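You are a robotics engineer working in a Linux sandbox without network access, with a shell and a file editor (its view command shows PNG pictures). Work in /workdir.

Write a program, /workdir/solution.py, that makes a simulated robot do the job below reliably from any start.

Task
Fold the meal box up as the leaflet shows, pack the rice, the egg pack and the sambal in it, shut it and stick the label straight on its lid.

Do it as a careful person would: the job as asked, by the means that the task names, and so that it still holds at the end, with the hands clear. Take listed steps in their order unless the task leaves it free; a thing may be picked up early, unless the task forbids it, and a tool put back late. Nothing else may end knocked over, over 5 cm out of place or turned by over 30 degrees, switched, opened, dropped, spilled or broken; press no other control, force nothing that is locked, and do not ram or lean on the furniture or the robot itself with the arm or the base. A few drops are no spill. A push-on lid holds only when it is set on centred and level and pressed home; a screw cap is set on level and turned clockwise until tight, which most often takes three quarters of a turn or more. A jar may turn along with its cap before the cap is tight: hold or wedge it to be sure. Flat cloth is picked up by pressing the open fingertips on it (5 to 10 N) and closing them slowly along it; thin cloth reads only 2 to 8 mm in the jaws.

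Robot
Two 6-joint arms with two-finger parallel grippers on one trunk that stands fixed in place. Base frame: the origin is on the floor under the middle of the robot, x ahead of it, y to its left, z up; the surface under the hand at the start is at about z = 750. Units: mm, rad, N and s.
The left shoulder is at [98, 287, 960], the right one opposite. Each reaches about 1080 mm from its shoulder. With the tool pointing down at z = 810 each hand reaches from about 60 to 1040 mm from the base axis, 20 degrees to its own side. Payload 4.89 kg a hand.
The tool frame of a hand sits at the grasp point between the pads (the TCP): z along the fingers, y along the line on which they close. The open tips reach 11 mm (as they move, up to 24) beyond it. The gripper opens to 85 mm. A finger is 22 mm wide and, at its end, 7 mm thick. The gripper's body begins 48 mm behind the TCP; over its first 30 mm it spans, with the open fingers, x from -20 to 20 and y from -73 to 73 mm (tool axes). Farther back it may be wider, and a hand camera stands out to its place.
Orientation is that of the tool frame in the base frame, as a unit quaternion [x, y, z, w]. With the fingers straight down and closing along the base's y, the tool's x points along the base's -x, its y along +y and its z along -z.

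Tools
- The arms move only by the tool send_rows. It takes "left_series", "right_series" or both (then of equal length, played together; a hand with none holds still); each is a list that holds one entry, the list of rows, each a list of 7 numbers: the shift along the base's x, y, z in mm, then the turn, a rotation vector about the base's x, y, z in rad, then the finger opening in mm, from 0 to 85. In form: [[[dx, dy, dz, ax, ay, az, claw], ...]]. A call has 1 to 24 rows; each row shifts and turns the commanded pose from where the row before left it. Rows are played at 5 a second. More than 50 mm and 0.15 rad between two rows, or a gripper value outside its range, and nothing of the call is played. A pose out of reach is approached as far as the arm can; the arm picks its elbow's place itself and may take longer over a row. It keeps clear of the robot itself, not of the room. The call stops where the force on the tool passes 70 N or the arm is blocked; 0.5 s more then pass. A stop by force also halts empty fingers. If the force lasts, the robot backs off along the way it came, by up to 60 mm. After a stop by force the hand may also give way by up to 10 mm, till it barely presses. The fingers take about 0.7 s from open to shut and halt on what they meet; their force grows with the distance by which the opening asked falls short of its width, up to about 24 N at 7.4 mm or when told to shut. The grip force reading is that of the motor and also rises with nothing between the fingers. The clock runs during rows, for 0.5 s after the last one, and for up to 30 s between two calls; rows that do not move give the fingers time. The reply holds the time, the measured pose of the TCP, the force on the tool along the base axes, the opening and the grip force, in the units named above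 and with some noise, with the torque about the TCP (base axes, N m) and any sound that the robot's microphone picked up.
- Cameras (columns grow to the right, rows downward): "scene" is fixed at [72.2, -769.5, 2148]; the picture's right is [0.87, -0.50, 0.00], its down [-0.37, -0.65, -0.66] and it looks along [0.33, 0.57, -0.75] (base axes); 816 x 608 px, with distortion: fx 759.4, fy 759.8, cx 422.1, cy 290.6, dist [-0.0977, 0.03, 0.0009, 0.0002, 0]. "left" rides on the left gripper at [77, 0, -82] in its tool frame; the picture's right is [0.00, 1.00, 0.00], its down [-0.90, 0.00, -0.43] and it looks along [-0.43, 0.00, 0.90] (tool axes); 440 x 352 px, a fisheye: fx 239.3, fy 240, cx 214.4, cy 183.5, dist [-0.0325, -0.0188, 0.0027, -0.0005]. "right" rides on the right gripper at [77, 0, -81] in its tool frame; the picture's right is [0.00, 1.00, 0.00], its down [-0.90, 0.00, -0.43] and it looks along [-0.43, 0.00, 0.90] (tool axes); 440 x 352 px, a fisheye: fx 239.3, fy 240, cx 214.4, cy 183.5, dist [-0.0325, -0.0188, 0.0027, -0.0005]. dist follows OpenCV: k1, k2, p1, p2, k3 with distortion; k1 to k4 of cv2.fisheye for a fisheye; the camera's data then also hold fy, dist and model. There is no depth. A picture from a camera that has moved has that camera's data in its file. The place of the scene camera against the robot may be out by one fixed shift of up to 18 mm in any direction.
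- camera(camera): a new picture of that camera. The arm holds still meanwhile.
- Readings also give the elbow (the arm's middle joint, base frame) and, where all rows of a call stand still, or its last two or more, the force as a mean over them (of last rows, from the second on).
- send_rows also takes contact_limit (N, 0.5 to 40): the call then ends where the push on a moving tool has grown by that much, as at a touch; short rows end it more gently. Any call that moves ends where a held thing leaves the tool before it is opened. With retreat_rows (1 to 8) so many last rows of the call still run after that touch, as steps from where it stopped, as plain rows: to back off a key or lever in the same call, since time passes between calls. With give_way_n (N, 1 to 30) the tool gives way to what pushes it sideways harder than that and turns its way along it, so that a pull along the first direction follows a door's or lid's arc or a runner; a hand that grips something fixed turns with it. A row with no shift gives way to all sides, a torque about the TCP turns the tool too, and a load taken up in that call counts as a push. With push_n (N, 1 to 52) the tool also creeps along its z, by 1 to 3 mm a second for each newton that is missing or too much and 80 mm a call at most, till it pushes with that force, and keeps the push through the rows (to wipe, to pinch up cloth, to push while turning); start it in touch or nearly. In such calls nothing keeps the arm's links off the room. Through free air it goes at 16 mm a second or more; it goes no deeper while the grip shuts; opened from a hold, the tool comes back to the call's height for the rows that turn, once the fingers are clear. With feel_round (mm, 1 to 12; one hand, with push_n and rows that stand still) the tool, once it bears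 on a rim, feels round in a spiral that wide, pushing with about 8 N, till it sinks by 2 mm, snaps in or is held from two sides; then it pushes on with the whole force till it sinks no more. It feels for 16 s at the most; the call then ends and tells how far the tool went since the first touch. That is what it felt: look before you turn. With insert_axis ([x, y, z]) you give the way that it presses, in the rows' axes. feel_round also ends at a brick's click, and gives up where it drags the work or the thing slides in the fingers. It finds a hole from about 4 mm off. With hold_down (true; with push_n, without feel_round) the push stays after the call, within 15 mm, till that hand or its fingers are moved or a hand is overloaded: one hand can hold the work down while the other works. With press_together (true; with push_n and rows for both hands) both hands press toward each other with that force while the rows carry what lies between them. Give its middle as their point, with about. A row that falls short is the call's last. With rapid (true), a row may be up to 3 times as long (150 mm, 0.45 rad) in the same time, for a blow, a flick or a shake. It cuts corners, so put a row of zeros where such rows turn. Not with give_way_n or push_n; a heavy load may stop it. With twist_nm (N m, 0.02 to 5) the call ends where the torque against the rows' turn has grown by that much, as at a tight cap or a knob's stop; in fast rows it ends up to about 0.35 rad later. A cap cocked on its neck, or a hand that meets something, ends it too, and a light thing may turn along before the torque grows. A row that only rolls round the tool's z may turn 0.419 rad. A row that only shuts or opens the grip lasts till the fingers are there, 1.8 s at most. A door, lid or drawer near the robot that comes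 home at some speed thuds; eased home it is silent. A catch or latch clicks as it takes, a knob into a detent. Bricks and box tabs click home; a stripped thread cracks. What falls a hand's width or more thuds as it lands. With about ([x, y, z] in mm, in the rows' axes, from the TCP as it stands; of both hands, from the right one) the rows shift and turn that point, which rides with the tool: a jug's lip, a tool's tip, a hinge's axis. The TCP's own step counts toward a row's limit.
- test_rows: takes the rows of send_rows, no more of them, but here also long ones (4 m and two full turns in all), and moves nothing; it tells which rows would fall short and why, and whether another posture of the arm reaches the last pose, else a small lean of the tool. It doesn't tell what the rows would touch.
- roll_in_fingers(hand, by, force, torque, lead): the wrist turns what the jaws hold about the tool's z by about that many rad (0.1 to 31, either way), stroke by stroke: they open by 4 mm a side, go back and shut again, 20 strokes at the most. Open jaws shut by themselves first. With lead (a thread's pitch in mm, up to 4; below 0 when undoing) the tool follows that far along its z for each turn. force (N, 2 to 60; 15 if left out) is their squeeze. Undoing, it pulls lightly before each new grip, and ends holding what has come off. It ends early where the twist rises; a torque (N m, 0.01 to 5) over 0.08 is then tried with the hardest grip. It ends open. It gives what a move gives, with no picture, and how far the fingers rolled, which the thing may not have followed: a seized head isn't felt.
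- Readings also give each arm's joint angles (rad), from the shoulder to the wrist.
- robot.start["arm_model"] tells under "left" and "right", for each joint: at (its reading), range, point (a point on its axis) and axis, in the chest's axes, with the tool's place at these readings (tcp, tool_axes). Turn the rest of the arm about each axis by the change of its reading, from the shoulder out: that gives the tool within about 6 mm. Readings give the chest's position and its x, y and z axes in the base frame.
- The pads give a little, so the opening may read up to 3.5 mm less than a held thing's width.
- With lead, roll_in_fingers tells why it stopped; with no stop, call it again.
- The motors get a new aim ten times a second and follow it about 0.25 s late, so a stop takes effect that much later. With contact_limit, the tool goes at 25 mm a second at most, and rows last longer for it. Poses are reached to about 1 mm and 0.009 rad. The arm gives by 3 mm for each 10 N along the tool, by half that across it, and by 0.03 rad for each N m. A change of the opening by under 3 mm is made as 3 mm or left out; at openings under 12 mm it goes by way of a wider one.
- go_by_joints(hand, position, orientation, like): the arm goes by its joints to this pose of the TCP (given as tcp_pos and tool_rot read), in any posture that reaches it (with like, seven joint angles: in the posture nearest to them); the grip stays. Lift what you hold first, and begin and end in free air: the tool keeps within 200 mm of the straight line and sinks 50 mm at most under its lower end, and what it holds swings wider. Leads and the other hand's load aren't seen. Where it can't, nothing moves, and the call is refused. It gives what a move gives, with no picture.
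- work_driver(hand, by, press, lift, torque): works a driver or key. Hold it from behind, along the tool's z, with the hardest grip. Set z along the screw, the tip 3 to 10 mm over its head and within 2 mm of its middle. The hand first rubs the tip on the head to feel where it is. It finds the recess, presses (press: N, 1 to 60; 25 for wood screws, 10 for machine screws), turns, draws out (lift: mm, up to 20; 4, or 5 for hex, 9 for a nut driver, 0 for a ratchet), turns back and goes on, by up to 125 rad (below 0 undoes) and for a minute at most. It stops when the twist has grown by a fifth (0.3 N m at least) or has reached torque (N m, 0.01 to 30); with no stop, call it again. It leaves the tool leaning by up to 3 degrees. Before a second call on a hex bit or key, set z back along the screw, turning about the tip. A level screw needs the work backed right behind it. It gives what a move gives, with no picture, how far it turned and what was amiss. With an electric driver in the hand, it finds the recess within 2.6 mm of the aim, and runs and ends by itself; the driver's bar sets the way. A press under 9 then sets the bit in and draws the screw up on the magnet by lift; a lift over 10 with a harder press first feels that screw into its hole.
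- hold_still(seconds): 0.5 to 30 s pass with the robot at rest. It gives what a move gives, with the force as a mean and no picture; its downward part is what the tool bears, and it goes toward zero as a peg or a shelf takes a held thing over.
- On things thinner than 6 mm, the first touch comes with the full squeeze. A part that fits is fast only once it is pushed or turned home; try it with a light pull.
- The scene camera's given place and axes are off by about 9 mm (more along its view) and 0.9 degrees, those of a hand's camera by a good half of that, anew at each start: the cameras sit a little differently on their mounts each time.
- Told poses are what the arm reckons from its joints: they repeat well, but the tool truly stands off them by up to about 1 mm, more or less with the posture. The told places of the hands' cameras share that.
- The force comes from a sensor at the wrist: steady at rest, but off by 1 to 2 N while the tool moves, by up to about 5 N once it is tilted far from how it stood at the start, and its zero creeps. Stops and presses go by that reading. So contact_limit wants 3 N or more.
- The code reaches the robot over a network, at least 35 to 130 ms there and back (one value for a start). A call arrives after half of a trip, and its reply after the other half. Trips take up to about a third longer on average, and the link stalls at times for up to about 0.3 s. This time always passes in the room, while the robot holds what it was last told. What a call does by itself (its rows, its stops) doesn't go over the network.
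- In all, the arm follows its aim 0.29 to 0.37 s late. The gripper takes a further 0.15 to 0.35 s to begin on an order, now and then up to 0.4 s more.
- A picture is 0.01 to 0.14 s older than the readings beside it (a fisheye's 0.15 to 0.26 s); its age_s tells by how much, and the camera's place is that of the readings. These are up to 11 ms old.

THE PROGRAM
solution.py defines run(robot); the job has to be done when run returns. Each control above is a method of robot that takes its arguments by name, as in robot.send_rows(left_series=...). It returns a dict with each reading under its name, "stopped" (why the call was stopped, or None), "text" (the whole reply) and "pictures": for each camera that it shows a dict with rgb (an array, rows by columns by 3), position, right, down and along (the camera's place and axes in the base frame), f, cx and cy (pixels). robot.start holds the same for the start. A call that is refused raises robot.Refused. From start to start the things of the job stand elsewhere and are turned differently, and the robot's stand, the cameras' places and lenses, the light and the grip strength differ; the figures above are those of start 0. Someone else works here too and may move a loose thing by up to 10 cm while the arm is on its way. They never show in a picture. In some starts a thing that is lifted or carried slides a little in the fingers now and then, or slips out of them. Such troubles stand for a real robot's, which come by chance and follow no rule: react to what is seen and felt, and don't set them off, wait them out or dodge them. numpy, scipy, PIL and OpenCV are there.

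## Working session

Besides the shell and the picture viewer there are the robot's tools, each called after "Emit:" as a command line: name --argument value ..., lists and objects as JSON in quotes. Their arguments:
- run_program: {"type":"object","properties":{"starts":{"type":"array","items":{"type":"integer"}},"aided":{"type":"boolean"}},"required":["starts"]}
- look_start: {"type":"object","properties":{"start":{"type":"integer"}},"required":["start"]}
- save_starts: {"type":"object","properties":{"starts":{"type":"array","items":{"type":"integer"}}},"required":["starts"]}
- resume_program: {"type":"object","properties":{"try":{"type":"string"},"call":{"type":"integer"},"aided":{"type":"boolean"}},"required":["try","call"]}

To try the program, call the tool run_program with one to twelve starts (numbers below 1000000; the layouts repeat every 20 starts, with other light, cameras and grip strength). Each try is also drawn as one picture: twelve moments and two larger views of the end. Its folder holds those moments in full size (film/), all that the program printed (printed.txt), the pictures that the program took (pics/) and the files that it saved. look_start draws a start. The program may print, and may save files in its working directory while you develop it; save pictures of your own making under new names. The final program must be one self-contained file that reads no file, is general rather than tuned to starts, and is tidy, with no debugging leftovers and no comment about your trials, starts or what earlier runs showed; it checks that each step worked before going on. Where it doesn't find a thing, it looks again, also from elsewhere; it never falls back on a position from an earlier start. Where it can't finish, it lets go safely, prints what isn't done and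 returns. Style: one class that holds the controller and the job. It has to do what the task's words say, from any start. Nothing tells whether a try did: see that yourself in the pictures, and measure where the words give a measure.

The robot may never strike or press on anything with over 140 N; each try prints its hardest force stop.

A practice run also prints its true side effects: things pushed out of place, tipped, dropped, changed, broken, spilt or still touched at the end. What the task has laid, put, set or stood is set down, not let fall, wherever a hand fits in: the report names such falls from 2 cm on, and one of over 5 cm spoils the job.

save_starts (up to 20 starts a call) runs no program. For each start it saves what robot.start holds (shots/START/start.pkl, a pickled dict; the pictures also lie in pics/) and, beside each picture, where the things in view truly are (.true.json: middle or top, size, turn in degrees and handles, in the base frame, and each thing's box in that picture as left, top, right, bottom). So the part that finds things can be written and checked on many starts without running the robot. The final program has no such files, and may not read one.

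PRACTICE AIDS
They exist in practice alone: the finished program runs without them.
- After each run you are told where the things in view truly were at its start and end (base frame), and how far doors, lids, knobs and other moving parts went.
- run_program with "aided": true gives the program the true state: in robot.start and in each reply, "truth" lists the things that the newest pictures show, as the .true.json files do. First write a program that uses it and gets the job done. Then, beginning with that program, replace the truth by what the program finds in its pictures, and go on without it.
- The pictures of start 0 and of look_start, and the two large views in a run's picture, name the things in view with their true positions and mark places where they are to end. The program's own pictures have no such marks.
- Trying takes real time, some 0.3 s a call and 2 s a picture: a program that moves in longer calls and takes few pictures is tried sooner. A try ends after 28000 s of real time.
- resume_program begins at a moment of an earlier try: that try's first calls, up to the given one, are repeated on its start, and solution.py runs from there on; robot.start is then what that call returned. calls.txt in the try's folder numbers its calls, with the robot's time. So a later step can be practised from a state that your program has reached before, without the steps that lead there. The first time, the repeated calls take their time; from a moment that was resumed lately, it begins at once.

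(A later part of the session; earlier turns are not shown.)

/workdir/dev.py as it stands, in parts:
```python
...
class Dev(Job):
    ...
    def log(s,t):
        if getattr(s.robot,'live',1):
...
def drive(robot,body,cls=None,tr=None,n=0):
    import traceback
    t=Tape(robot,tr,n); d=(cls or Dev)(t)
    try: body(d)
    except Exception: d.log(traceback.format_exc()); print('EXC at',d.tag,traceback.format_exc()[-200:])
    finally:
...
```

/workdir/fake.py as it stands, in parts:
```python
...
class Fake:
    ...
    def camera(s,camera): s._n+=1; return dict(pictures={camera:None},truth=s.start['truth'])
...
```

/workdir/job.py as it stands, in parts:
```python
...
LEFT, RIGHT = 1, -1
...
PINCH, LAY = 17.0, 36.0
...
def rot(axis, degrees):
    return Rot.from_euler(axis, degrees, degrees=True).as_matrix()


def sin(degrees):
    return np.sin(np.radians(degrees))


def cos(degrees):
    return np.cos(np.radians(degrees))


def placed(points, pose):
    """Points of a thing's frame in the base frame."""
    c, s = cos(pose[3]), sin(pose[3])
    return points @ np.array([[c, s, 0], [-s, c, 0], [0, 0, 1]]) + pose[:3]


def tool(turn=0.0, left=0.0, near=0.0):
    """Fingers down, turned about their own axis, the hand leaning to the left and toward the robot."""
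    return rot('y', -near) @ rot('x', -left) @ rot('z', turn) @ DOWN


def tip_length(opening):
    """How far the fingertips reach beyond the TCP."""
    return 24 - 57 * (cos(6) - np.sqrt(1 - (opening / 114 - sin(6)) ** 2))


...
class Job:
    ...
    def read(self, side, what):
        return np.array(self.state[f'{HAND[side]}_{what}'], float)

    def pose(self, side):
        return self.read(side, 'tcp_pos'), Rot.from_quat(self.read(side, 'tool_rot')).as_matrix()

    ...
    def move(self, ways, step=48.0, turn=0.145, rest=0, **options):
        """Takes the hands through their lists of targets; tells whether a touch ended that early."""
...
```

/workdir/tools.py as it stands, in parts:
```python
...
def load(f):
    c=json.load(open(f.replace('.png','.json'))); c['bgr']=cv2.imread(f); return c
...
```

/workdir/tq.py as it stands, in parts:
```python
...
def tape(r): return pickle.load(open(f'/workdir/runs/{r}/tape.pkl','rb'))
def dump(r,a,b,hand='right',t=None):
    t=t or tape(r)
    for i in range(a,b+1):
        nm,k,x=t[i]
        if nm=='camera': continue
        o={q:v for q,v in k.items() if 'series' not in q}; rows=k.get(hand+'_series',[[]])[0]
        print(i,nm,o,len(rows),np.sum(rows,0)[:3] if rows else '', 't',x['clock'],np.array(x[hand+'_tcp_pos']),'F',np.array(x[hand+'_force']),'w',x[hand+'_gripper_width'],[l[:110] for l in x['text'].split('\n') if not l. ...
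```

```bash
cd /workdir; sed -n 760,1270p job.py
```

```text
        return self.at([HALF_U + x - lead, sideways * side, z], tool(-90 * side, left=side * np.interp(sideways, [114, 120], [0, 12]), near=-lean))

    def before_front(self, side, angle, lead=0.0):
        """The target that touches the front wall's outside when it stands at this angle."""
        lean = np.interp(angle, [50, 120], [22, 5])
        x, z = beside(angle, WALL, WALL * sin(angle) - 16 * sin(max(angle, 90)), lean)
        return self.at([-HALF_U - x + lead, -50 * side, z], tool(-90 * side, near=lean))

    def lift_back(self):
        """Lifts the lid by the cut edge of a wing, twice, till the back wall keeps enough of a bend for a finger to get behind it."""
        def arc(first, angles):
            x0, z0 = chain([WALL, 98], [first, 0])
            points = [chain([WALL, 98], [a, min(0.7 * (a - first), 13)]) for a in angles]
            return [self.by(side, [x - x0, 0, z - z0]) for x, z in points]

        flat = self.shape.get('back', 0) < 5
        for _ in range(3):
            if flat and min(map(self.wing_trouble, HAND)) > 16:
                self.turn_blank()
        side = min((RIGHT, LEFT), key=self.wing_trouble)
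        edge, normal = np.array([231.5, 120 * side, 0]), np.array([0.944, 0.33 * side, 0])
        r, way = tool(-70.7 * side), []
        self.hold_base(-side, edge + 13 * normal + [0, 0, 110], r)
        if flat:
            self.move({side: [self.at(edge + 13 * normal + [0, 0, 3], r)]}, rest=1)
            self.catch_edge(side, -normal, 9)
            way = arc(0, (1, 2.5, 5, 8, 12, 16, 20, 25, 30, 35, 40, 44))
            self.shape['back'] = 10
            self.move({side: way}, step=15, rest=5)
            self.note('back lift')
        start, r = edge + 17 * normal + [0, 0, 3], tool(-70.7 * side, near=-10)
        outside = self.at(start + [8, 0, 60], r)
        self.move({side: way[::-1][1:5] + [outside, self.at(start, r)]}, step=25)
        self.push(side, -normal, 5, rows=9)
        self.note('edge again')
        way = arc(7, (9, 12, 16, 21, 27, 34, 42, 50, 58, 66, 74, 80))
        self.move({side: way}, step=20)
        self.note('back lift 2')
        self.move({side: way[::-1][1:9] + [outside]}, step=30)
        self.shape['back'] = 28
        self.release(-side)

    def fold_back(self):
        """Bends the back wall far past upright, so that it springs back to about upright."""
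        side = min((RIGHT, LEFT), key=self.wing_trouble)
        back = partial(self.behind_lid, side)
        self.hold_flat_side(-side)
        first = back(22, 176, 114, -6)
        self.move({side: [self.shifted(first, [0, 80 * side, 140]), self.shifted(first, [20, 10 * side, 90]), first]})
        path = [(a, 176, 114, 3) for a in (28, 36, 45, 55, 65, 75, 85, 95, 105, 115)]
        path += [(122, 160, 80), (128, 125, 30), (134, 103, -15), (143, 103, -15), (151, 103, -15), (157, 103, -15)]
        self.shape.update({'back': 85, 'left back ear': -20, 'right back ear': -20})
        self.move({side: [back(*p) for p in path]}, step=25)
        self.wait(4)
        self.note('back held')
        self.move({side: [back(*p) for p in path[::-1][3:11]]}, step=35)
        self.withdraw(side, [15, 70 * side, 0])
        self.release(-side)

    def lift_front(self):
        self.make_room('right ears')
        r = tool(90)
        self.hold_base(LEFT, [-147, -120, 110], r)
        self.move({RIGHT: [self.at([-147, -22, 40], r), self.at([-147, -22, 3], r)]}, rest=1)
        self.catch_edge(RIGHT, [1, 0, 0], 12)
        self.shape['front'] = 19
        self.move({RIGHT: [self.by(RIGHT, [75 * (1 - cos(a)), 0, WALL * sin(a)]) for a in range(3, 49, 3)]})
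        self.note('front lift')
        self.withdraw(RIGHT, [-34, 0, -12])
        self.move({RIGHT: [self.at([-147, -120, 90], r)]})
        self.release(LEFT)

    def fold_front(self):
        front = partial(self.before_front, RIGHT)
        self.hold_flat_side(LEFT)
        first = front(19, -10)
        self.move({RIGHT: [self.shifted(first, [10, -170, 130]), self.shifted(first, [0, 0, 70]), first]})
        path = [(19, 3), (26, 3), (33, 3), (41, 2), (50, 1)] + [(a, 0) for a in (60, 70, 80, 90, 100, 110, 120, 131, 141, 150, 158)]
        self.shape.update({'front': 85, 'left front ear': -11, 'right front ear': -11})
        self.move({RIGHT: [front(*p) for p in path]}, step=15)
        self.wait(4)
        self.note('front held')
        self.move({RIGHT: [front(a) for a in (130, 115, 100, 85, 72)]}, step=20)
        self.move({RIGHT: [self.at([-120, 0, 110], tool(90)), self.at([-100, -200, 130], tool(90))]})
        self.release(LEFT)

    def fold_ears(self, side):
        def ear(end, angle, short=0.0):
            if end > 0:
                r = rot('z', 4 * side) @ tool(0, left=side * np.interp(angle, [0, 110], [47, 55]))
            else:
                r = tool(0, left=side * np.interp(angle, [0, 70], [28, 34]), near=np.interp(angle, [0, 90, 150], [19, 8, -6]))
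            along = np.array([-end * sin(angle), side * cos(angle), 0])
            out = np.array([end * cos(angle), side * sin(angle), 0])
            radius, height = np.interp(angle, [0, 90], [44, 37]), np.interp(angle, [60, 130], [14, 19])
            on_wall = np.array([0, side * 95, height]) + radius * along + (CARD / 2 + finger_reach(-out, r) + short) * out
            return self.at([end * HALF_U, 0, 0] + rot('y', 4 * end) @ on_wall, r)

        def clear(point, left, near=0.0):
            return self.at(np.multiply(point, [1, side, 1]), tool(0, left=left * side, near=near))

        self.make_room(HAND[side] + ' ears')
        self.hold_flat_side(-side)
        for name, end, hover, low in ((' back ear', 1, ([108, 185, 110], 25), ([106, 172, 32], 36)),
                                      (' front ear', -1, ([-112, 142, 90], 26, 16), ([-106, 140, 45], 28, 19))):
            if self.shape[HAND[side] + name] >= 50:
                continue
            self.approach(lambda: {side: [clear(*hover)]})
            self.move({side: [clear(*low), ear(end, 0, 27 + 5 * end)]})
            self.note('at ear')
            self.shape[HAND[side] + name] = 86
            self.move({side: [ear(end, a) for a in (0, 15, 30, 45, 60, 75, 90, 105, 120, 134, 146, 154)]}, step=14)
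            self.wait(3)
            self.note('ear held')
            last = ear(end, 70)
            self.move({side: [ear(end, a) for a in (130, 110, 90)]
                       + [last, self.shifted(last, [-5 * end, 18 * side, 25]), clear([-25, 150, 100], 26, 5)]}, step=30)
        self.shape.update(front=78, back=78)
        self.release(-side)

    def stand_walls(self):
        """Pushes the front and back walls upright, so that the ears lie low enough for a side wall to roll over them."""
        front, back = partial(self.before_front, LEFT), partial(self.behind_lid, LEFT)
        self.hold_flat_side(RIGHT)
        first = front(70, -8)
        self.move({LEFT: [self.shifted(first, [-15, 170, 70]), self.shifted(first, [-5, 0, 50]), first]})
        self.move({LEFT: [front(a) for a in (78, 85, 91)]}, rest=4)
        self.note('front stood')
        last, first = front(72), back(70, lead=-10)
        self.move({LEFT: [front(82), last, self.shifted(last, [0, 0, 50]), self.shifted(last, [0, 250, 90]), self.shifted(first, [0, 90, 10]), first]})
        self.move({LEFT: [back(a) for a in (76, 82, 87, 92)]}, rest=4)
        self.note('back stood')
        self.move({LEFT: [back(a) for a in (87, 81, 74)] + [self.shifted(back(74), [0, 90, 0])]})
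        self.shape.update(front=86, back=86)
        self.release(RIGHT)

    def roll_side(self, side):
        """Folds a side flap's end over, raises it over the ears and presses its tabs into the base."""
        def fingertip(s, z, lean, opening, finger):
            r = tool(0, left=lean * side, near=np.interp(lean, [10, 35], [4, 0]))
            return self.at(np.array([0, side * s, z]) + 3.3 * r[:, 2], r, opening, across=finger * side * (opening / 2 + 3.5))

        def pusher(slope, lead=0.0):
            s, z = np.add(chain([WALL, 6.9], [0, slope / 5]), beside(slope, 69.3, 69.3 * sin(slope) - 22, 22))
            return self.at([0, side * (HALF_V + s - lead), max(z, 5)], tool(0, left=22 * side))

        def roller(slope, lean, opening):
            return fingertip(175 + 51 * cos(slope) + 7 * sin(slope), 7 + 51 * sin(slope) - 7 * cos(slope), lean, opening, -1)

        def lifter(angle, radius, off, lean, opening=50):
            return fingertip(HALF_V + radius * cos(angle) + off * sin(angle), CARD / 2 + radius * sin(angle) - off * cos(angle), lean, opening, 1)

        def astride(z, opening):
            return self.at([0, side * (99.7 - max(opening, 9.5) / 2), z], tool(0, near=15), opening)

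        outer, top, inner = (f'{HAND[side]} {part}' for part in ('outer', 'top', 'inner'))
        self.make_room(HAND[side] + ' side')
        start, r = np.array([0, side * 261.5, 3]), tool(45 * side, left=-8 * side, near=5)
        self.approach(lambda: {-side: [self.at([-25, -150 * side, 150], r), self.at([-15, -40 * side, 120], r)],
                               side: [self.at(start + [0, 0, 127], tool())]})
        self.move({-side: [self.at([-3, -28 * side, 6], r)]})
        self.hold(-side, 28)
        if self.shape.get(outer, 0) < 25:
            if self.shape.get(inner, 0) < 8:
                self.move({side: [self.at(start, tool())]}, rest=1)
                self.catch_edge(side, [0, -side, 0], 12)
                self.move({side: [self.by(side, [0, -side * 77 * (1 - cos(a)), 75 * sin(a)]) for a in (2, *range(5, 58, 4))]})
                self.note('side lift')
                self.withdraw(side, [0, 42 * side, -10])
                self.look(side)
                self.shape[inner] = 20
                self.check({inner: 8})
            self.move({side: [pusher(20, -12)]})
            self.move({side: [pusher(a) for a in (20, 28, 38, 50)]
                       + [roller(*p) for p in ((62, 22, 24), (72, 22, 24), (85, 25, 24), (100, 29, 30), (115, 35, 38), (130, 40, 46))]
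                       + [lifter(0, 86, -3.5, 40), lifter(0, 82, -1.9, 40), lifter(0, 78.5, -1.9, 40)]}, step=14)
            self.note('rolled over')
            way = [lifter(*p) for p in ((3, 78, -1, 40), (7, 77.5, 0.5, 42), (12, 76.5, 2.5, 45), (20, 74, 4.6, 48), (32, 71, 4.6, 50))]
        else:
            way = [lifter(30, 115, 4.6, 50, 80), lifter(32, 70, 4.6, 50, 80)]
        self.shape.update({outer: 50, top: 25, inner: 78})
        self.clicks = 0
        way += [lifter(angle, radius, 4.6, lean) for angle, radius, lean in ((45, 68, 48), (60, 65, 42), (74, 62, 32), (86, 58, 18), (88, 52, 8))]
        self.move({side: way + [astride(45, 48)]}, step=14)
        self.note('raised')
        self.let_go(-side)
        self.move({-side: [self.by(-side, [-10, -20 * side, 90]), self.by(-side, [-30, -150 * side, 140])]})
        way = [astride(*p) for p in ((39, 42), (33, 36), (29, 31), (26, 26), (23, 21), (21, 16), (19, 12), (17, 8), (14, 8), (11, 8))]
        for _ in range(3):
            if self.clicks < 2:
                self.press_tabs(side, way)
                way = way[-3:-8:-1] + way[-6:]
        if not self.clicks:
            raise RuntimeError('the tabs do not click home')
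        self.shape.update({f'{HAND[side]} {part}': 90 for part in LOCKED}, front=88.5, back=90)
        self.withdraw(side, [0, 0, 22], 50)
        self.move({side: [self.by(side, [-10, 0, 80])]})

    def press_tabs(self, side, way):
        """Squeezes a rolled side wall together and presses it down, a little harder if its two tabs have not clicked."""
        self.move({side: way})
        self.note('down')
        self.push(side, [0, 0, -1], 52, rows=13)
        if self.clicks < 2:
            self.send({side: [[0, 0, -0.7 * (row < 5), 0, 0, 0, self.grip[side]] for row in range(11)]})
            self.aim[side] = self.pose(side)
        self.note('pressed')

    # ---------------------------------------------------------------- packing
    def in_box(self, pose):
        return pose is not None and gap(np.zeros((1, 2)), pose[None], (self.box, (HALF_U, HALF_V)))[0] < 0

    def look_into_box(self, name):
        self.move({LEFT: [self.at([-25, 0, 230], tool(), 85)]})
        self.locate()
        return self.in_box(recognise(self.views[:1], name, self.box[:3] + [0, 0, CARD], 130))

    def pack(self, name):
        width, near, u, side = FOOD[name]

        def holding(foot, axes, opening, back=0.0):
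            r = axes @ tool(near=near)
            return foot + axes @ [0, 0, 7] - r[:, 2] * (tip_length(width) + back), r, opening

        def grasp(pose, height=0.0, opening=width + 18):
            turn = pose[3] if side else self.board[0][3]
            return holding(pose[:3] + [0, 0, height + TABLE - self.box[2]], rot('z', (turn + 100) % 180 - 100), opening)

        def inside(opening, shift=(0, 0, 0), back=0.0):
            foot = self.origin + self.axes @ np.add([u, v, CARD + 1 + width / 2 * sin(tilt)], shift)
            return holding(foot, self.axes @ rot('x', tilt * side), opening, back)

        if name in self.taken and self.look_into_box(name):
            return
        if not self.taken:
            self.make_room('packing')
        food = self.hunt(LEFT, name, BOARD)
        self.move({LEFT: [grasp(food, 190, 85)]})
        for height in (70, 30):
            food[2] = self.box[2] + BOARD * (gap(np.zeros((1, 2)), food[None], self.board)[0] < 0)
            self.move({LEFT: [grasp(food, height)]}, rest=1)
            before, food = food, recognise(self.look(LEFT), name, food[:3], 150)
            self.note(f'F{name}')
            if food is None or np.linalg.norm((food - before)[:2]) > height / 3:
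                raise RuntimeError(f'the {name} has been moved')
        if self.move({LEFT: [grasp(food, 20), grasp(food)]}, rest=1, contact_limit=4):
            raise RuntimeError(f'a finger meets something beside the {name}')
        self.note('at ' + name)
        self.move({LEFT: [grasp(food, opening=0)]}, rest=1)
        self.note('gripped')
        self.taken.add(name)
        tilt = 22 * abs(side)
        v = side * (31 + width / 2 * cos(tilt)) if side else -11
        try:
            self.check_grip(name)
            self.move({LEFT: [self.by(LEFT, [0, 0, 110]), inside(0, [-25 - u, 230 - v, 110])]})
            self.locate()
            self.move({LEFT: [inside(0, [-25 - u, 90 - v, 110]), inside(0, [-10, -12 * side, 100])]})
            self.check_grip(name)
            self.move({LEFT: [inside(0, [0, -10 * side, 15]), (*inside(0), 4)]}, rest=1, contact_limit=6)
            self.note('placed')
            if self.tip(LEFT)[2] > 50:
                raise RuntimeError(f'the {name} does not go into the box')
        except self.troubles:
            self.put_back(grasp(food, opening=0), width)
            raise
        self.withdraw(LEFT, [0, 0, 0], width + 6)
        self.move({LEFT: [(*inside(width + 6, back=30), 10), inside(width + 6, [-20, 0, 95], 30), self.at([-40, 0, 190], tool(), 85)]})
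        self.note('packed')
        if not self.look_into_box(name):
            raise RuntimeError(f'the {name} does not show in the box')

    def check_grip(self, name):
        if abs(self.opening(LEFT) + 1 - FOOD[name][0]) > 5:
            raise RuntimeError(f'the {name} is not held well')

    def put_back(self, grasp, width):
        """Sets down what the left hand may still hold where it was taken from."""
        if self.opening(LEFT) > 15:
            if np.linalg.norm(self.pose(LEFT)[0] - grasp[0]) > 20:
                self.move({LEFT: [self.by(LEFT, [0, 0, max(120 - self.tip(LEFT)[2], 0)]), self.shifted(grasp, [0, 0, 110])]})
                self.move({LEFT: [grasp]}, contact_limit=5)
            self.move({LEFT: [self.by(LEFT, [0, 0, 0], min(max(self.opening(LEFT), width) + 15, 85))]}, rest=1)

    # ---------------------------------------------------------------- shutting
    def take_tuck(self, side):
        r = tool(-90 * side, near=-2)
        self.approach(lambda: {side: [self.at([50, 190 * side, 290], r, 85), self.at([68, 0, 290], r, 85)]})
        self.move({side: [self.at([65, 0, 232], r, 85)]})
        self.move({side: [self.by(side, [0, 0, 0], 0)]}, rest=1)
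        self.hold(side, 8)

    def hold_right_wall(self):
        r = tool(90, left=-18)
        self.approach(lambda: {RIGHT: [self.at([0, -150, 130], r, 40)]})
        self.move({RIGHT: [self.at([0, -103, 82], r, 40)]})
        self.hold(RIGHT, 20)

    def fold_wing(self, side):
        r = rot('z', 4 * side) @ tool(0, left=side * 60)

        def wing(angle, short=0.0):
            along = np.array([-sin(angle), side * cos(angle), 0])
            out = np.array([cos(angle), side * sin(angle), 0])
            radius = np.interp(angle, [0, 90], [48, 42])
            return self.at([63, side * 86.9, 135] + radius * along + (CARD / 2 + finger_reach(-out, r) + short) * out, r)

        self.take_tuck(-side)
        first = wing(0, 15)
        self.move({side: [self.shifted(first, [-60, 110 * side, 50]), self.shifted(first, [0, 60 * side, 20]), first]})
        self.shape[HAND[side] + ' wing'] = 86
        self.move({side: [wing(a) for a in (0, 15, 30, 45, 60, 75, 90, 105, 120, 134, 144, 150)]}, step=14)
        self.note('wing')
        self.wait(3)
        self.move({side: [wing(a) for a in (130, 110, 90, 70)] + [self.shifted(wing(70), [-20, 70 * side, 20])]}, step=30)
        self.leave_tuck(-side)

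    def fold_tuck(self):
        """Turns the pinched tuck flap about its crease."""
        def turned(angle, back=0.0, opening=0):
            turn = self.axes @ rot('y', -angle) @ self.axes.T
            return crease + self.axes @ [angle / 8, 0, 0] + turn @ (p - crease - back * r[:, 2]), turn @ r, opening

        self.hold_right_wall()
        self.take_tuck(LEFT)
        p, r = self.pose(LEFT)
        crease = self.origin + self.axes @ [self.tip(LEFT)[0], 0, 190]
        self.shape['tuck'] = 46
        self.move({LEFT: [turned(a) for a in range(8, 81, 8)]})
        self.note('tuck')
        self.wait(3)
        self.move({LEFT: [turned(a) for a in (72, 64, 56, 48)]})
        self.move({LEFT: [turned(48, 0, 40)]}, rest=1)
        self.move({LEFT: [turned(48, 55, 40), self.at([0, 190, 280], tool(-90), 85)]})
        self.let_go(RIGHT)

    def shut_lid(self):
        """Pulls the tuck flap down, brings the lid over with the flap bent in, and presses it home."""
        def contacts(lid, tuck, along_lid, along_tuck):
            """Where the fingertips touch the outsides of the lid and of the tuck flap, in the side view."""
            crease = np.array([HALF_U - 117.5 * sin(lid), 74.3 + 117.5 * cos(lid)])
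            a = lid + tuck
            return (crease + along_lid * np.array([sin(lid), -cos(lid)]) + 4.6 * np.array([cos(lid), sin(lid)]),
                    crease + along_tuck * np.array([-sin(a), cos(a)]) + 4.6 * np.array([cos(a), sin(a)]))

        def jaws(point, near, opening, finger):
            r = tool(-90, near=near)
            return self.at(np.array([point[0], 15, point[1]]) + 3.3 * r[:, 2], r, opening, across=finger * (opening / 2 + 3.3))

        def astride(lid, tuck):
            back, front = contacts(lid, tuck, 30 + (lid > 4) * lid / 7, 45 - (lid > 4) * lid / 20)
            d = back - front
            return jaws(back, np.degrees(np.arctan2(d[1], d[0])), np.hypot(*d) - 6.6, 1)

        self.hold_right_wall()
        over = self.shifted(jaws(contacts(0, 44, 0, 50)[1], 0, 50, -1), [0, 0, 25])
        self.approach(lambda: {LEFT: [self.at([30, 190, 280], tool(-90), 50), self.shifted(over, [0, 0, 20])]})
        self.shape.update(lid=55, tuck=65)
        for way in ([over] + [jaws(contacts(lid, tuck, 0, 49)[1], 0, 50, -1) for lid, tuck in ((0, 46), (4, 58), (7, 70), (7, 82))],
                    [jaws(contacts(lid, tuck, 0, 47)[1], -5, 48, -1) for lid, tuck in ((6, 93), (4, 104))] + [astride(4, 116)],
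                    [astride(lid, 116) for lid in range(10, 65, 6)],
                    [jaws(contacts(lid, 0, along, 0)[0], near, 42, 1) for lid, along, near in ((67, 30, 20), (71, 24, 12), (77, 24, 5), (84, 25, 0), (90, 26, 0))]):
            self.move({LEFT: way}, step=14)
            self.note('lid')
        for force in (10, 22):
            self.push(LEFT, [0, 0, -1], force, rows=10)
            self.note('lid pressed')
            if self.tip(LEFT)[2] < LID_TOP - 1:
                self.shape.update({'lid': 91, 'tuck': 90, 'left wing': 90, 'right wing': 90})
                break
        self.withdraw(LEFT, [0, 0, 60])
        self.let_go(RIGHT)

    # ---------------------------------------------------------------- labelling
    def see_label(self, views, label):
        band = recognise(views, 'label', placed([BAND, 0, 0], label), 160)
        if band is None:
            raise RuntimeError('the label has been moved')
        return self.label_pose(band)

    def peel_label(self):
        """Takes the label off the feeder by a corner; its free third bends up about a line 15 mm before its middle."""
        def over(point, r, opening=85):
            return placed(point, label) + [0, 0, TABLE - self.box[2]], rot('z', label[3]) @ r, opening

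        def pinch(angle, opening=0, shift=(0, 0, 0)):
            r = tool(90, near=90 - angle)
            return over(np.add([-15.3, -35, 0], shift) - r[:, 2] * (PINCH + tip_length(0)), r, opening)

        label, views = self.label_pose(self.hunt(RIGHT, 'label', FEEDER)), []
        for point, r in (([10, 0, 110], tool()), ([0, -20, 70], tool(70, near=10))):
            self.move({RIGHT: [over(point, r)]}, rest=1)
            views = self.look(RIGHT) + views
            label = self.see_label(views, label)
        self.note('Flabel')
        self.move({RIGHT: [pinch(62, 36, (-20, 0, 35))]}, rest=1)
        if np.linalg.norm(self.see_label(self.look(RIGHT), label) - label) > 9:
            raise RuntimeError('the label has been moved')
        self.move({RIGHT: [pinch(62, 36, (-20, 0, -16)), (*pinch(62, 36, (-2.5, 0, -16)), 7), (*pinch(62, 36), 5)]}, rest=1)
        self.note('scooped')
        self.move({RIGHT: [pinch(62)]}, rest=2)
        self.note('pinched')
        self.move({RIGHT: [pinch(a) for a in range(66, 91, 6)]}, rest=1)
        self.note('turned')
        self.move({RIGHT: [pinch(90, shift=(3, 0, 15))]}, step=2, rest=1)
        self.move({RIGHT: [pinch(90, shift=(20, 0, 100))]}, step=20)
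        self.note('peeled')

    def band_on_lid(self, name, height):
        """How far the label's red band is, in the left picture, from its place on the lid (ahead, left, turn); None if it does not show."""
        place = placed([BAND, LABEL_V, height], self.box)
        band = recognise(self.views[:1], name, place, 75, self.box[3] + np.arange(66, 115, 6))
        return None if band is None else np.append(((band[:3] - place) @ self.axes)[:2], band[3] - self.box[3] - 90)

    def stick_label(self):
        """Sets the label's far edge on the lid, lays it down from there and presses it on."""
        def pinch(slope, opening=0, shift=(0, 0, 0)):
            r = tool(90, near=90 - LAY)
            corner = np.add([46 - 61.3 * cos(slope), -35, 61.3 * sin(slope)], shift) - PINCH * r[:, 2]
            p, r, _ = self.at([0, LABEL_V, LID_TOP] + rot('z', 2.5) @ corner + [-1, 1.5, 0], rot('z', 2.5) @ r)
            return p, r, opening

        self.peel_label()
        r = tool(-90, left=15)
        self.move({RIGHT: [pinch(LAY, shift=(0, -60, 60))]})
        self.approach(lambda: {RIGHT: [pinch(LAY, shift=(0, 0, 25))], LEFT: [self.at([50, 20, 190], r, 85)]})
        hanging = self.band_on_lid('hanging label', LID_TOP + 18)
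        self.note(f'over lid {hanging}')
        self.move({RIGHT: [pinch(a) for a in (LAY, 30, 25, 20, 15, 10, 5, 1)]}, step=4, rest=1)
        self.note('laid')
        self.move({LEFT: [self.at([15, LABEL_V, LID_TOP + 30], r, 24), self.at([15, LABEL_V, LID_TOP + 3], r, 24)]})
        self.push(LEFT, [0, 0, -1], 8, hold_down=True)
        self.move({RIGHT: [pinch(1, 8)]}, rest=2)
        self.move({RIGHT: [pinch(1, 8, (-25, 0, 10))]}, step=3)
        self.note('out')
        self.move({RIGHT: [self.by(RIGHT, [-12, 0, 25]), self.overlook(RIGHT)]})
        self.withdraw(LEFT, [0, 0, 15])
        for u in (30, 0, -30):
            for opening in (0, 60):
                self.move({LEFT: [self.by(LEFT, [0, 0, 8])] + [self.at([u, LABEL_V, LID_TOP + z], tool(), opening) for z in (12, 2)]})
                self.push(LEFT, [0, 0, -1], 8, rows=6)
        self.move({LEFT: [self.by(LEFT, [0, 0, 40]), self.at([20, LABEL_V, 190], tool(), 85)]}, rest=1)
        self.locate()
        off = self.band_on_lid('label', LID_TOP)
        self.note(f'labelled {off}')
        if off is None:
            raise RuntimeError('the label does not show on the lid')
        print(f'The label lies {np.hypot(*off[:2]):.0f} mm and {abs(off[2]):.1f} degrees from its place.')

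    # ---------------------------------------------------------------- the job
    def check(self, least):
        """Fails unless each of these creases has been bent at least that far, and the last pictures show it so."""
        angles = {panel: min(self.gauge(panel), self.shape.get(panel, 0)) for panel in least}
        short = {panel: angle for panel, angle in angles.items() if angle < least[panel]}
        self.shape.update(short)
        if short:
            raise RuntimeError(', '.join(f'the {panel} stands at {angle:.0f} degrees' for panel, angle in short.items()))

    def attempt(self, name, *actions):
        try:
            for action in actions:
                action()
        except self.troubles as trouble:
            print(f'Trouble ({name}): {trouble}')
            self.note('aborted ' + str(trouble))
            return False
        return True

    def ensure(self, name, step, least):
        """Does a step till it has worked, four times at the most; tells whether it has."""
        for _ in range(4):
            finished = self.attempt(name, step)
            if not finished:
                self.stand_clear()
            if self.attempt(name, self.stand_off, partial(self.check, least)) and (finished or least):
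                self.note('done ' + name)
                return True
        return False

    def steps(self):
        """Name, action, and the least angles of the creases afterwards."""
        yield 'find the things', self.survey, {}
        yield 'lift the back wall', self.lift_back, {'back': 18}
        yield 'fold the back wall', self.fold_back, {'back': 72}
        yield 'lift the front wall', self.lift_front, {'front': 8}
        yield 'fold the front wall', self.fold_front, {'front': 70}
        for side in (RIGHT, LEFT):
            yield f'fold the {HAND[side]} ears', partial(self.fold_ears, side), {f'{HAND[side]} {end} ear': 50 for end in ('back', 'front')}
        yield 'stand the walls upright', self.stand_walls, {'front': 79, 'back': 80}
        for side in HAND:
            yield f'lock the {HAND[side]} wall', partial(self.roll_side, side), {HAND[side] + ' outer': 80}
        for name in FOOD:
            yield f'pack the {name}', partial(self.pack, name), {}
        for side in HAND:
            yield f'fold the {HAND[side]} wing', partial(self.fold_wing, side), {HAND[side] + ' wing': 55}
        yield 'fold the tuck flap', self.fold_tuck, {'tuck': 25}
        yield 'shut the lid', self.shut_lid, {'lid': 84}
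        yield 'stick the label on', self.stick_label, {}

    def work(self):
        steps = list(self.steps())
        while steps and self.ensure(*steps[0]):
            steps.pop(0)
        print('Not done: ' + '; '.join(step[0] for step in steps) + '.' if steps else 'The box is packed, shut and labelled.')


def run(robot):
    Job(robot).work()
```

```bash
cd /workdir; cat dev.py; cat tq.py; cat ds.py; cat solution.py
```

```text
import numpy as np, time, re, pickle, builtins
import job
from job import *
from lib import SH
np.set_printoptions(precision=1,suppress=True,linewidth=200)
NM={'back':'B','front':'F','lid':'lid','tuck':'tuck'}
for s_,k in(('left','L'),('right','R')):
    for a,b in(('front ear','fe'),('back ear','be'),('outer','out'),('top','top'),('inner','in'),('wing','wing')): NM[f'{s_} {a}']=k+b
class Tape:
    """records calls; on a resume, serves the first n calls from an earlier try's tape"""
    def __init__(s,robot,tr=None,n=0):
        s.r=robot; s.Refused=robot.Refused; s.n=n; s._n=0; s.truth={}; s.known={}
        s.tape=pickle.load(open(f'/workdir/runs/{tr}/tape.pkl','rb'))[:n+1] if tr else [('start',{},robot.start)]
        s.start=s.tape[0][2]; s.eat(s.start)
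    def eat(s,r):
        s.truth={t['name']:t for t in r.get('truth',[])}; s.known.update(s.truth)
    @property
    def live(s): return s._n>=s.n
    def __getattr__(s,name):
        def call(**kw):
            s._n+=1
            if s._n<=s.n:
                nm,k,r=s.tape[s._n]
                if nm!=name: raise SystemError(f'tape mismatch at {s._n}: {nm} vs {name}')
            else:
                try: r=getattr(s.r,name)(**kw)
                except s.Refused as e: r=dict(refused=str(e))
                s.tape.append((name,kw,r))
            if 'refused' in r: raise s.Refused(r['refused'])
            s.eat(r); return r
        return call
    def save(s): pickle.dump(s.tape,open('tape.pkl','wb'))
class Dev(Job):
    def __init__(s,robot):
        super().__init__(robot); s.t0=time.time(); s.last={}; s.tag='start'; s.shots=[]; s.seen={}; s.pend=''
        plain=getattr(job,'_rec',job.recognise); job._rec=plain
        def rec(views,name,*a,**k):
            p=plain(views,name,*a,**k); t=s.robot.known.get(name.replace('hanging ',''))
            if p is None: s.pend+=f' <{name[:4]} None>'
            elif t:
                q=s.label_pose(p) if 'label' in name else p; y=t['yaw']+90*('label' in name)
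                s.pend+=f" <{name[:4]} err{q[:2]-t['centre'][:2]} {0 if name=='sambal' else (q[3]-y+90)%180-90:.1f}>"
            return p
        job.recognise=rec
    def log(s,t):
        if getattr(s.robot,'live',1):
            with open('log.txt','a') as f: f.write(re.sub(r' +',' ',t).replace('[ ','[').replace(' ]',']')+'\n')
    def look(s,*sides):
        v=super().look(*sides)
        s.shots.append(dict(tag=s.tag,n=s.robot._n,sides=sides or tuple(HAND),shape=dict(s.shape),box=s.box.copy(),mounts={k:m.copy() for k,m in s.mounts.items()},
            tints={k:list(m) for k,m in s.tints.items()},state={k:x for k,x in s.state.items() if k not in('pictures','truth','arm_model')},known=dict(s.robot.known)))
        return v
    def err(s):
        b=s.robot.known.get('meal box')
        if not b: return None
        return np.r_[(s.axes.T@(np.array(b['centre'])-s.origin))[:2],(b['yaw']+90-s.box[3]+180)%360-180]
    def locate(s,*a):
        t=time.process_time(); r=super().locate(*a); e=s.err()
        s.pend+=('None' if r is None else f'/{r:.0f}')+('' if e is None or np.abs(e*[1,1,2]).max()<2 else f'e{e}')+(f'({time.process_time()-t:.0f}s)' if time.process_time()-t>2 else '')
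        return r
    def gauge(s,panel):
        a=super().gauge(panel); t={SH[n]:t['now'] for n,t in s.robot.known.items() if n in SH}.get(NM[panel],np.nan)
        s.pend+=f' G{NM[panel]}={a:.0f}/{t:.0f}'; return a
    def send(s,rows,**o):
        st=super().send(rows,**o)
        x=[l.split(';')[0] for l in s.state['text'].split('\n') if not l.startswith(('left','right','chest','clock','stopped: None','stops so')) and l.strip() and 'as much as was asked' not in l and 'left the tool' not in l]
        if x: s.log(f'     >> #{s.robot._n} '+str(x))
        return st
    def note(s,tag):
        if re.match(r'L-?\d',tag): s.pend+=' '+tag; return
        if tag[0]=='G': return
        s.tag=tag[:30]; o=f'{tag} #{s.robot._n} t={s.state["clock"]:.0f}{s.pend}'; s.pend=''; T=s.robot.truth
        for h in HAND:
            cur=np.r_[s.tip(h),s.read(h,'force')]
            if np.abs(cur-s.last.get(h,cur+9)).max()<2.5 or tag.startswith('done'): continue
            s.last[h]=cur; o+=f' |{HAND[h][0]} {s.tip(h)} F{np.round(s.axes.T@s.read(h,"force")).astype(int)} w{s.read(h,"gripper_width"):.0f}'
        now={SH[n]:t['now'] for n,t in T.items() if n in SH}
        a=' '.join(f'{k}={v:.0f}' for k,v in now.items() if abs(v-s.last.get(k,0))>1.4)
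        s.last.update({k:v for k,v in now.items() if abs(v-s.last.get(k,0))>1.4})
        b=T.get('meal box')
        if b:
            cur=np.r_[s.err(),b['tilt']]
            if np.abs((cur-s.last.get('box',0))*[1,1,2,1]).max()>1.5: s.last['box']=cur; a+=f" box{cur}"
        for n in ('rice','egg pack','sambal','label'):
            t=T.get(n)
            if t:
                c=np.array(t['centre']); inb=np.linalg.norm((c-s.origin)[:2])<110
                cur=np.r_[s.axes.T@(c-s.origin) if inb else c,t['yaw']-s.box[3]*inb,t['tilt']]
                if np.abs(cur-s.last.setdefault(n,cur)).max()>(0.9 if n=='label' or not inb else 4): s.last[n]=cur; a+=f" {n[:4]}{cur}"
        if tag.startswith(('slid','done find')): a+=f' at{s.box}'
        s.log(o+' | '+a)

def drive(robot,body,cls=None,tr=None,n=0):
    import traceback
    t=Tape(robot,tr,n); d=(cls or Dev)(t)
    try: body(d)
    except Exception: d.log(traceback.format_exc()); print('EXC at',d.tag,traceback.format_exc()[-200:])
    finally:
        d.note('end'); t.save(); pickle.dump(d.shots,open('shots.pkl','wb')); print('last:',d.tag,'real',round(time.time()-d.t0))
import pickle,numpy as np,sys
np.set_printoptions(precision=1,suppress=True,linewidth=200)
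def tape(r): return pickle.load(open(f'/workdir/runs/{r}/tape.pkl','rb'))
def dump(r,a,b,hand='right',t=None):
    t=t or tape(r)
    for i in range(a,b+1):
        nm,k,x=t[i]
        if nm=='camera': continue
        o={q:v for q,v in k.items() if 'series' not in q}; rows=k.get(hand+'_series',[[]])[0]
        print(i,nm,o,len(rows),np.sum(rows,0)[:3] if rows else '', 't',x['clock'],np.array(x[hand+'_tcp_pos']),'F',np.array(x[hand+'_force']),'w',x[hand+'_gripper_width'],[l[:110] for l in x['text'].split('\n') if not l.startswith(('left','right','chest','clock','stopped: None','stops so')) and l.strip()])
import pickle,numpy as np,cv2,glob
from tools import grid
np.set_printoptions(precision=1,suppress=True,linewidth=200)
def shots(r): return pickle.load(open(f'/workdir/runs/{r}/shots.pkl','rb'))
def show(ims,n=4,k=1.0,out='v/a.png'):
    o=[]
    for t,a in ims:
        a=cv2.resize(np.ascontiguousarray(a[::-1,::-1,::-1]),None,fx=k,fy=k,interpolation=cv2.INTER_AREA if k<1 else cv2.INTER_CUBIC)
        cv2.putText(a,t,(4,14),0,0.45,(0,255,255),1); o.append(a)
    cv2.imwrite(out,grid(o,n))
import sys
sys.path.insert(0,'/workdir')
from dev import *
def run(robot): drive(robot,lambda d:d.work())
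```

```bash
cd /workdir; ls runs | tail -14; for k in 31 26 20 22; do echo == $k; grep -E "^(Flabel|scooped|pinched|turned|peeled|over lid|labelled)" runs/056_start$k/log.txt | cut -c1-260; done; cat lib.py | head -30
```

```text
054_start9
055_start13
056_start20
056_start22
056_start23
056_start26
056_start27
056_start29
056_start30
056_start31
056_start33
056_start36
056_start38
056_start39
== 31
Flabel #439 t=668 <labe err[-1. 2.4] -0.3> <labe err[-0.2 -0.8] 0.7> <labe err[-0.1 -1.] 0.5> |l [-7.4 240.6 229.8] F[-1 1 0] w85 |r [100.8 -342.8 134.1] F[0 0 1] w85 | 
scooped #442 t=673 <labe err[2.5 1.1] -3.8> |r [76.7 -359.9 90.8] F[0 -1 1] w36 | labe[624. -431. 831. -84. 0.]
pinched #443 t=675 |r [75.4 -360.3 95.4] F[-6 0 14] w0 | labe[624. -431. 838. -84. 0.]
turned #444 t=677 |r [86.1 -359. 98.2] F[-2 0 14] w0 | labe[624. -430. 840. -84. 0.]
peeled #446 t=681 |r [105.8 -357.6 192.3] F[0 0 1] w0 | labe[630. -432. 903. -83. 86.]
over lid [-3.3 4.9 6.] #450 t=685 L0.48/3e[-0.2 2.6 -0.8] <hang err[-9.2 -1.4] -2.2> |l [50.3 22.2 189.7] F[0 1 0] w85 |r [-17.2 -52. 147.2] F[1 -2 1] w0 | B=91 box[-0.2 2.6 -0.8 0.] labe[6.1 -18.6 117. -81.8 48.]
labelled [5.9 -1. 2.] #472 t=734 L0.98/6 <labe err[-1. -0.1] -0.3> |l [20.5 -26.7 186.9] F[-1 0 1] w85 |r [-8.5 -245.9 228.6] F[0 0 1] w85 | box[0.6 0.2 -0.7 0.] labe[6.9 -23. 74. -87.7 2.]
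== 26
Flabel #425 t=648 <labe err[0.8 1.1] 1.1> <labe err[0.8 0.5] 0.9> <labe err[-0. 0.5] -0.4> |l [-5.4 237.6 229.1] F[0 0 1] w85 |r [-177.3 -343.4 135.4] F[1 0 1] w85 | 
scooped #428 t=653 <labe err[2.2 0.8] -3.3> |r [-207.9 -349. 91.8] F[1 -2 1] w36 | labe[502. -329. 832. -92. 0.]
pinched #429 t=655 |r [-208.7 -349.1 94.6] F[-5 0 11] w0 | labe[502. -329. 839. -92. 0.]
turned #430 t=657 |r [-199.4 -352. 97.2] F[0 1 10] w0 | labe[502. -329. 840. -92. 0.]
peeled #432 t=661 |r [-181. -359.1 193.3] F[-1 -1 0] w0 | labe[505. -331. 904. -92. 91.]
over lid [-4.4 6.2 6.8] #436 t=666 L0.71/2 <hang err[-11.3 -1.5] -2.2> |l [49.6 22.6 190.4] F[0 -1 1] w85 |r [-17.1 -52.9 148.] F[2 -4 2] w0 | box[0.6 0. -0.1 0.] labe[7.1 -20.6 119. -81.1 49.]
labelled [2.7 -0. 1.9] #458 t=710 L0.60/1 <labe err[-2. -0.2] 0.2> |l [19.6 -22.4 187.3] F[-1 0 1] w85 |r [-12.4 -241.5 230.3] F[0 -2 -1] w85 | Rtop=93 labe[4.7 -22.3 74. -88.3 2.]
== 20
Flabel #416 t=644 <labe err[-0.3 -4.6] 2.4> <labe err[0.5 -0.7] -0.5> <labe err[0.3 -0.5] -0.1> |l [-5.6 239.7 230.1] F[0 0 0] w85 |r [208.8 -202.8 134.5] F[-1 0 0] w85 | 
scooped #419 t=649 <labe err[3. 0.1] -2.4> |r [185.2 -221.1 91.] F[1 1 -2] w36 | labe[675. -202. 831. -94. 0.]
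pinched #420 t=650 |r [183.9 -221.4 94.8] F[-8 -3 10] w0 | labe[675. -202. 839. -94. 0.]
turned #421 t=652 |r [193.9 -220.6 97.] F[-4 -3 10] w0 | labe[675. -202. 840. -94. 0.]
peeled #423 t=657 |r [213.6 -216.9 192.8] F[-1 0 -1] w0 | labe[678. -202. 904. -94. 90.]
over lid [-3.3 8.5 6.] #427 t=662 L0.84/1 <hang err[-7.4 3.7] -2.6> |l [50.7 21. 190.1] F[0 1 0] w85 |r [-16. -53.4 148.] F[0 0 -1] w0 | labe[4.9 -18. 118. -81.5 49.]
labelled [5.3 3.4 1.8] #449 t=704 L0.86/1 <labe err[-0.2 -1.] 0.2> |l [19.1 -20.3 187.] F[0 0 0] w85 |r [-8.6 -239.2 229.9] F[-1 -1 -1] w85 | Rtop=92
== 22
Flabel #430 t=658 <labe err[-1. -1.4] 0.8> <labe err[0.6 -0.3] 0.9> <labe err[0.4 0.] 0.0> |l [-9.6 241.7 230.3] F[0 -1 0] w85 |r [106.3 -354.5 134.] F[1 -1 1] w85 | 
scooped #433 t=664 <labe err[2.1 0.5] -2.9> |r [76.5 -360.2 91.] F[0 -1 1] w36 | labe[626. -317. 832. -110. 0.]
pinched #434 t=666 | labe[630. -317. 839. -110. 0.]
turned #435 t=668 |r [83.5 -362.7 92.] F[-3 -1 0] w0 | labe[630. -317. 840. -110. 0.]
peeled #437 t=672 |r [103.5 -368.4 192.4] F[0 0 0] w0 | labe[630. -320. 899. -109. 90.]
over lid [2.9 4.2 1.6] #441 t=678 L0.86/1 <hang err[-9.5 3.3] -1.2> |l [50.2 20.2 190.5] F[-1 -1 0] w85 |r [-15.2 -55.5 147.4] F[1 -2 1] w0 | labe[12.4 -20.8 114. -87.2 49.]
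labelled [11.5 -1. -2.1] #463 t=724 L0.66/3 <labe err[-0.1 -0.2] 0.8> |l [19.1 -18.1 187.1] F[0 -1 0] w85 |r [-7.9 -236.8 229.9] F[0 -1 0] w85 | labe[11.6 -20.2 74. -92.9 2.]
import numpy as np, time, cv2
from scipy.spatial.transform import Rotation as Rot, Slerp
np.set_printoptions(precision=1,suppress=True,linewidth=200)
DOWN=Rot.from_quat([0,1,0,0]).as_matrix()
def Rz(a): return Rot.from_euler('z',a,degrees=True).as_matrix()
def Ry(a): return Rot.from_euler('y',a,degrees=True).as_matrix()
def Rx(a): return Rot.from_euler('x',a,degrees=True).as_matrix()
def unit(v): v=np.array(v,float); return v/np.linalg.norm(v)
SH={'meal box front wall':'F','meal box back wall':'B','meal box lid':'lid','meal box tuck flap':'tuck'}
for s in ('left','right'):
    for k,n in (('front ear','fe'),('back ear','be'),('outer wall','out'),('wall top','top'),('inner wall','in'),('lid wing','wing')):
        SH[f'meal box {s} {k}']=s[0].upper()+n
class Dev:
    def __init__(s,r):
        s.r=r; s.st=r.start; s.cmd={}; s.g={}; s.t0=time.time()
        for h in ('left','right'):
            s.sync(h); s.g[h]=float(np.clip(s.st[h+'_gripper_width'],0,85))
        s.box()
    def sync(s,h): s.cmd[h]=s.pose(h)
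    def pose(s,h): return np.array(s.st[h+'_tcp_pos'],float),Rot.from_quat(s.st[h+'_tool_rot']).as_matrix()
    def thing(s,n):
        for t in s.st.get('truth',[]):
            if t['name']==n: return t
    def box(s):
        b=s.thing('meal box')
        if b: s.o=np.array([b['centre'][0],b['centre'][1],750.]); s.B=Rz(b['yaw']+90)
    def P(s,u,v=None,z=None): return s.o+s.B@np.array(u if v is None else [u,v,z],float)
    def tip(s,h,L=24):
        p,R=s.pose(h); return s.B.T@(p+R[:,2]*L-s.o)
    def T(s,p,R,g=None,at=(0,0,24)):
```

```bash
cd /workdir; python -c "
from tq import *
t=tape('056_start31')
dump('',440,447,'right',t)
for i in (439,442,443,444,445,446):
    print(i,[ (x['name'],x.get('centre'),x.get('yaw'),x.get('tilt'),x.get('size')) for x in t[i][2].get('truth',[]) if 'label' in x['name']])
"; cat runs/056_start31/calls.txt | sed -n 436,450p | cut -c1-200; ls runs/056_start31; python - <<'E'
import json,glob
f=sorted(glob.glob('/workdir/shots/*/*.true.json')+glob.glob('/workdir/shots/*/pics/*.true.json'))[:1]
print(f)
for x in json.load(open(f[0])):
    if 'label' in str(x): print(x)
E
```

```text
440 send_rows {} 5 [-52.4 -21.3   1.2] t 669.8 [ 574.  -472.7  896. ] F [ 0.8 -0.7  0.9] w 36.4 []
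442 send_rows {} 10 [ 19.9   2.3 -35. ] t 672.9 [ 593.3 -469.7  861.1] F [ 0.5 -0.9  0.9] w 36.4 []
443 send_rows {} 3 [0. 0. 0.] t 675.0 [ 591.5 -470.1  866.5] F [-6.4 -0.5 14. ] w 0.4 []
444 send_rows {} 6 [19.1  2.2  4.8] t 677.0 [ 613.3 -467.4  872.2] F [-2.1  0.3 14.5] w 0.4 []
445 send_rows {} 9 [ 3.   0.3 15. ] t 679.5 [ 616.  -467.3  876.9] F [  0.3   1.8 -10.8] w 0.4 []
446 send_rows {} 5 [16.9  1.9 85. ] t 681.3 [ 633.  -465.7  966.3] F [-0.1  0.1  0.7] w 0.4 []
447 send_rows {} 7 [-143.7  239.5  -19.9] t 683.5 [ 488.8 -226.1  946.6] F [ 1.5 -2.2  1.4] w 0.4 []
439 [('label', [624.0, -431.0, 825.0], -84.0, 0, [100.0, 92.0, 0.0]), ('label feeder', [661.0, -427.0, 787.0], -84.0, 0, [120.0, 118.0, 75.0])]
442 [('label', [624.0, -431.0, 831.0], -84.0, 0, [100.0, 92.0, 0.0]), ('label feeder', [661.0, -427.0, 787.0], -84.0, 0, [120.0, 118.0, 75.0])]
443 [('label', [624.0, -431.0, 838.0], -84.0, 0, [100.0, 92.0, 0.0]), ('label feeder', [661.0, -427.0, 787.0], -84.0, 0, [120.0, 118.0, 75.0])]
444 [('label', [624.0, -430.0, 840.0], -84.0, 0, [100.0, 92.0, 0.0]), ('label feeder', [661.0, -427.0, 787.0], -84.0, 0, [120.0, 118.0, 75.0])]
445 [('label', [627.0, -430.0, 844.0], -84.0, 2, [100.0, 92.0, 0.0]), ('label feeder', [663.0, -427.0, 790.0], -84.0, 2, [120.0, 118.0, 75.0])]
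446 [('label', [630.0, -432.0, 903.0], -83.0, 86, [100.0, 92.0, 0.0]), ('label feeder', [614.0, -435.0, 787.0], -85.0, 0, [120.0, 118.0, 75.0])]
436 664.9 s send_rows
437 664.9 s camera
438 667.8 s send_rows
439 667.9 s camera
440 669.8 s send_rows
441 669.9 s camera
442 672.9 s send_rows
443 675.0 s send_rows
444 677.0 s send_rows
445 679.5 s send_rows
446 681.3 s send_rows
447 683.5 s send_rows
448 685.2 s send_rows
449 685.3 s camera
450 685.4 s camera
calls.txt
film
film.png
log.txt
pics
printed.txt
shots.pkl
solution.py
tape.pkl
['/workdir/shots/0/pics/000_left.true.json']
```

```bash
cd /workdir; cat > solution.py <<'E'
import sys,os
sys.path.insert(0,'/workdir')
from dev import *
def body(s):
    k=int(open('/workdir/v/count').read()); open('/workdir/v/count','w').write(str(k+1))
    t=s.robot.known['label']; label=np.array([*t['centre'],t['yaw']+90]); label[2]=825
    f0=np.array(s.robot.known['label feeder']['centre'])
    def over(point, r, opening=85):
        return placed(point, label), rot('z', label[3]) @ r, opening
    def pinch(angle, opening=0, shift=(0, 0, 0)):
        r = tool(90, near=90 - angle)
        return over(np.add([-15.3, -35, 0], shift) - r[:, 2] * (PINCH + tip_length(0)), r, opening)
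    R=rot('z',label[3])
    def rep(tag):
        K=s.robot.known; l,f=K['label'],K['label feeder']; p,r=s.pose(RIGHT)
        s.log(f"{tag} tip{(p+24*r[:,2]-label[:3])@R} F{s.read(RIGHT,'force')@R} lab{(l['centre']-label[:3])@R} {l['tilt']} feed{(f['centre']-f0)@R} {f['tilt']} y{f['yaw']}")
    s.log(f'variant {k}')
    s.move({RIGHT: [over([0, -20, 70], tool(70, near=10))]}, rest=1)
    s.move({RIGHT: [pinch(62, 36, (-20, 0, 35))]}, rest=1); s.robot.camera(camera='right')
    s.move({RIGHT: [pinch(62, 36, (-20, 0, -16)), (*pinch(62, 36, (-2.5, 0, -16)), 7), (*pinch(62, 36), 5)]}, rest=1); rep('scooped')
    s.move({RIGHT: [pinch(62)]}, rest=2); rep('pinched')
    s.move({RIGHT: [pinch(a) for a in range(66, 91, 6)]}, rest=1); rep('turned')
    L=30.7
    if k%3==0:
        way=[(L*(1-cos(a)),0,L*sin(a)) for a in (6,12,18,24,30,37,45,55,65,78,90)]
        way+=[(L+L*(1-cos(a)),0,L+L*sin(a)) for a in (10,20,30,45,60,75,90)]
    elif k%3==1:
        way=[(x,0,x) for x in (3,6,9,12,16,20,25,30,35,40,45,50,55,60,65)]
    else:
        way=[(0.7*x,0,x) for x in (3,6,9,12,16,20,25,30,35,40,45,50,55,60,65)]
    for w in way:
        s.move({RIGHT:[pinch(90,shift=w)]},step=2); rep(str(np.array(w)))
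    s.move({RIGHT:[pinch(90,shift=(60,0,100))]},step=20); rep('up')
def run(robot): drive(robot,body)
E
echo 0 > v/count
```

```text
(no output)
```

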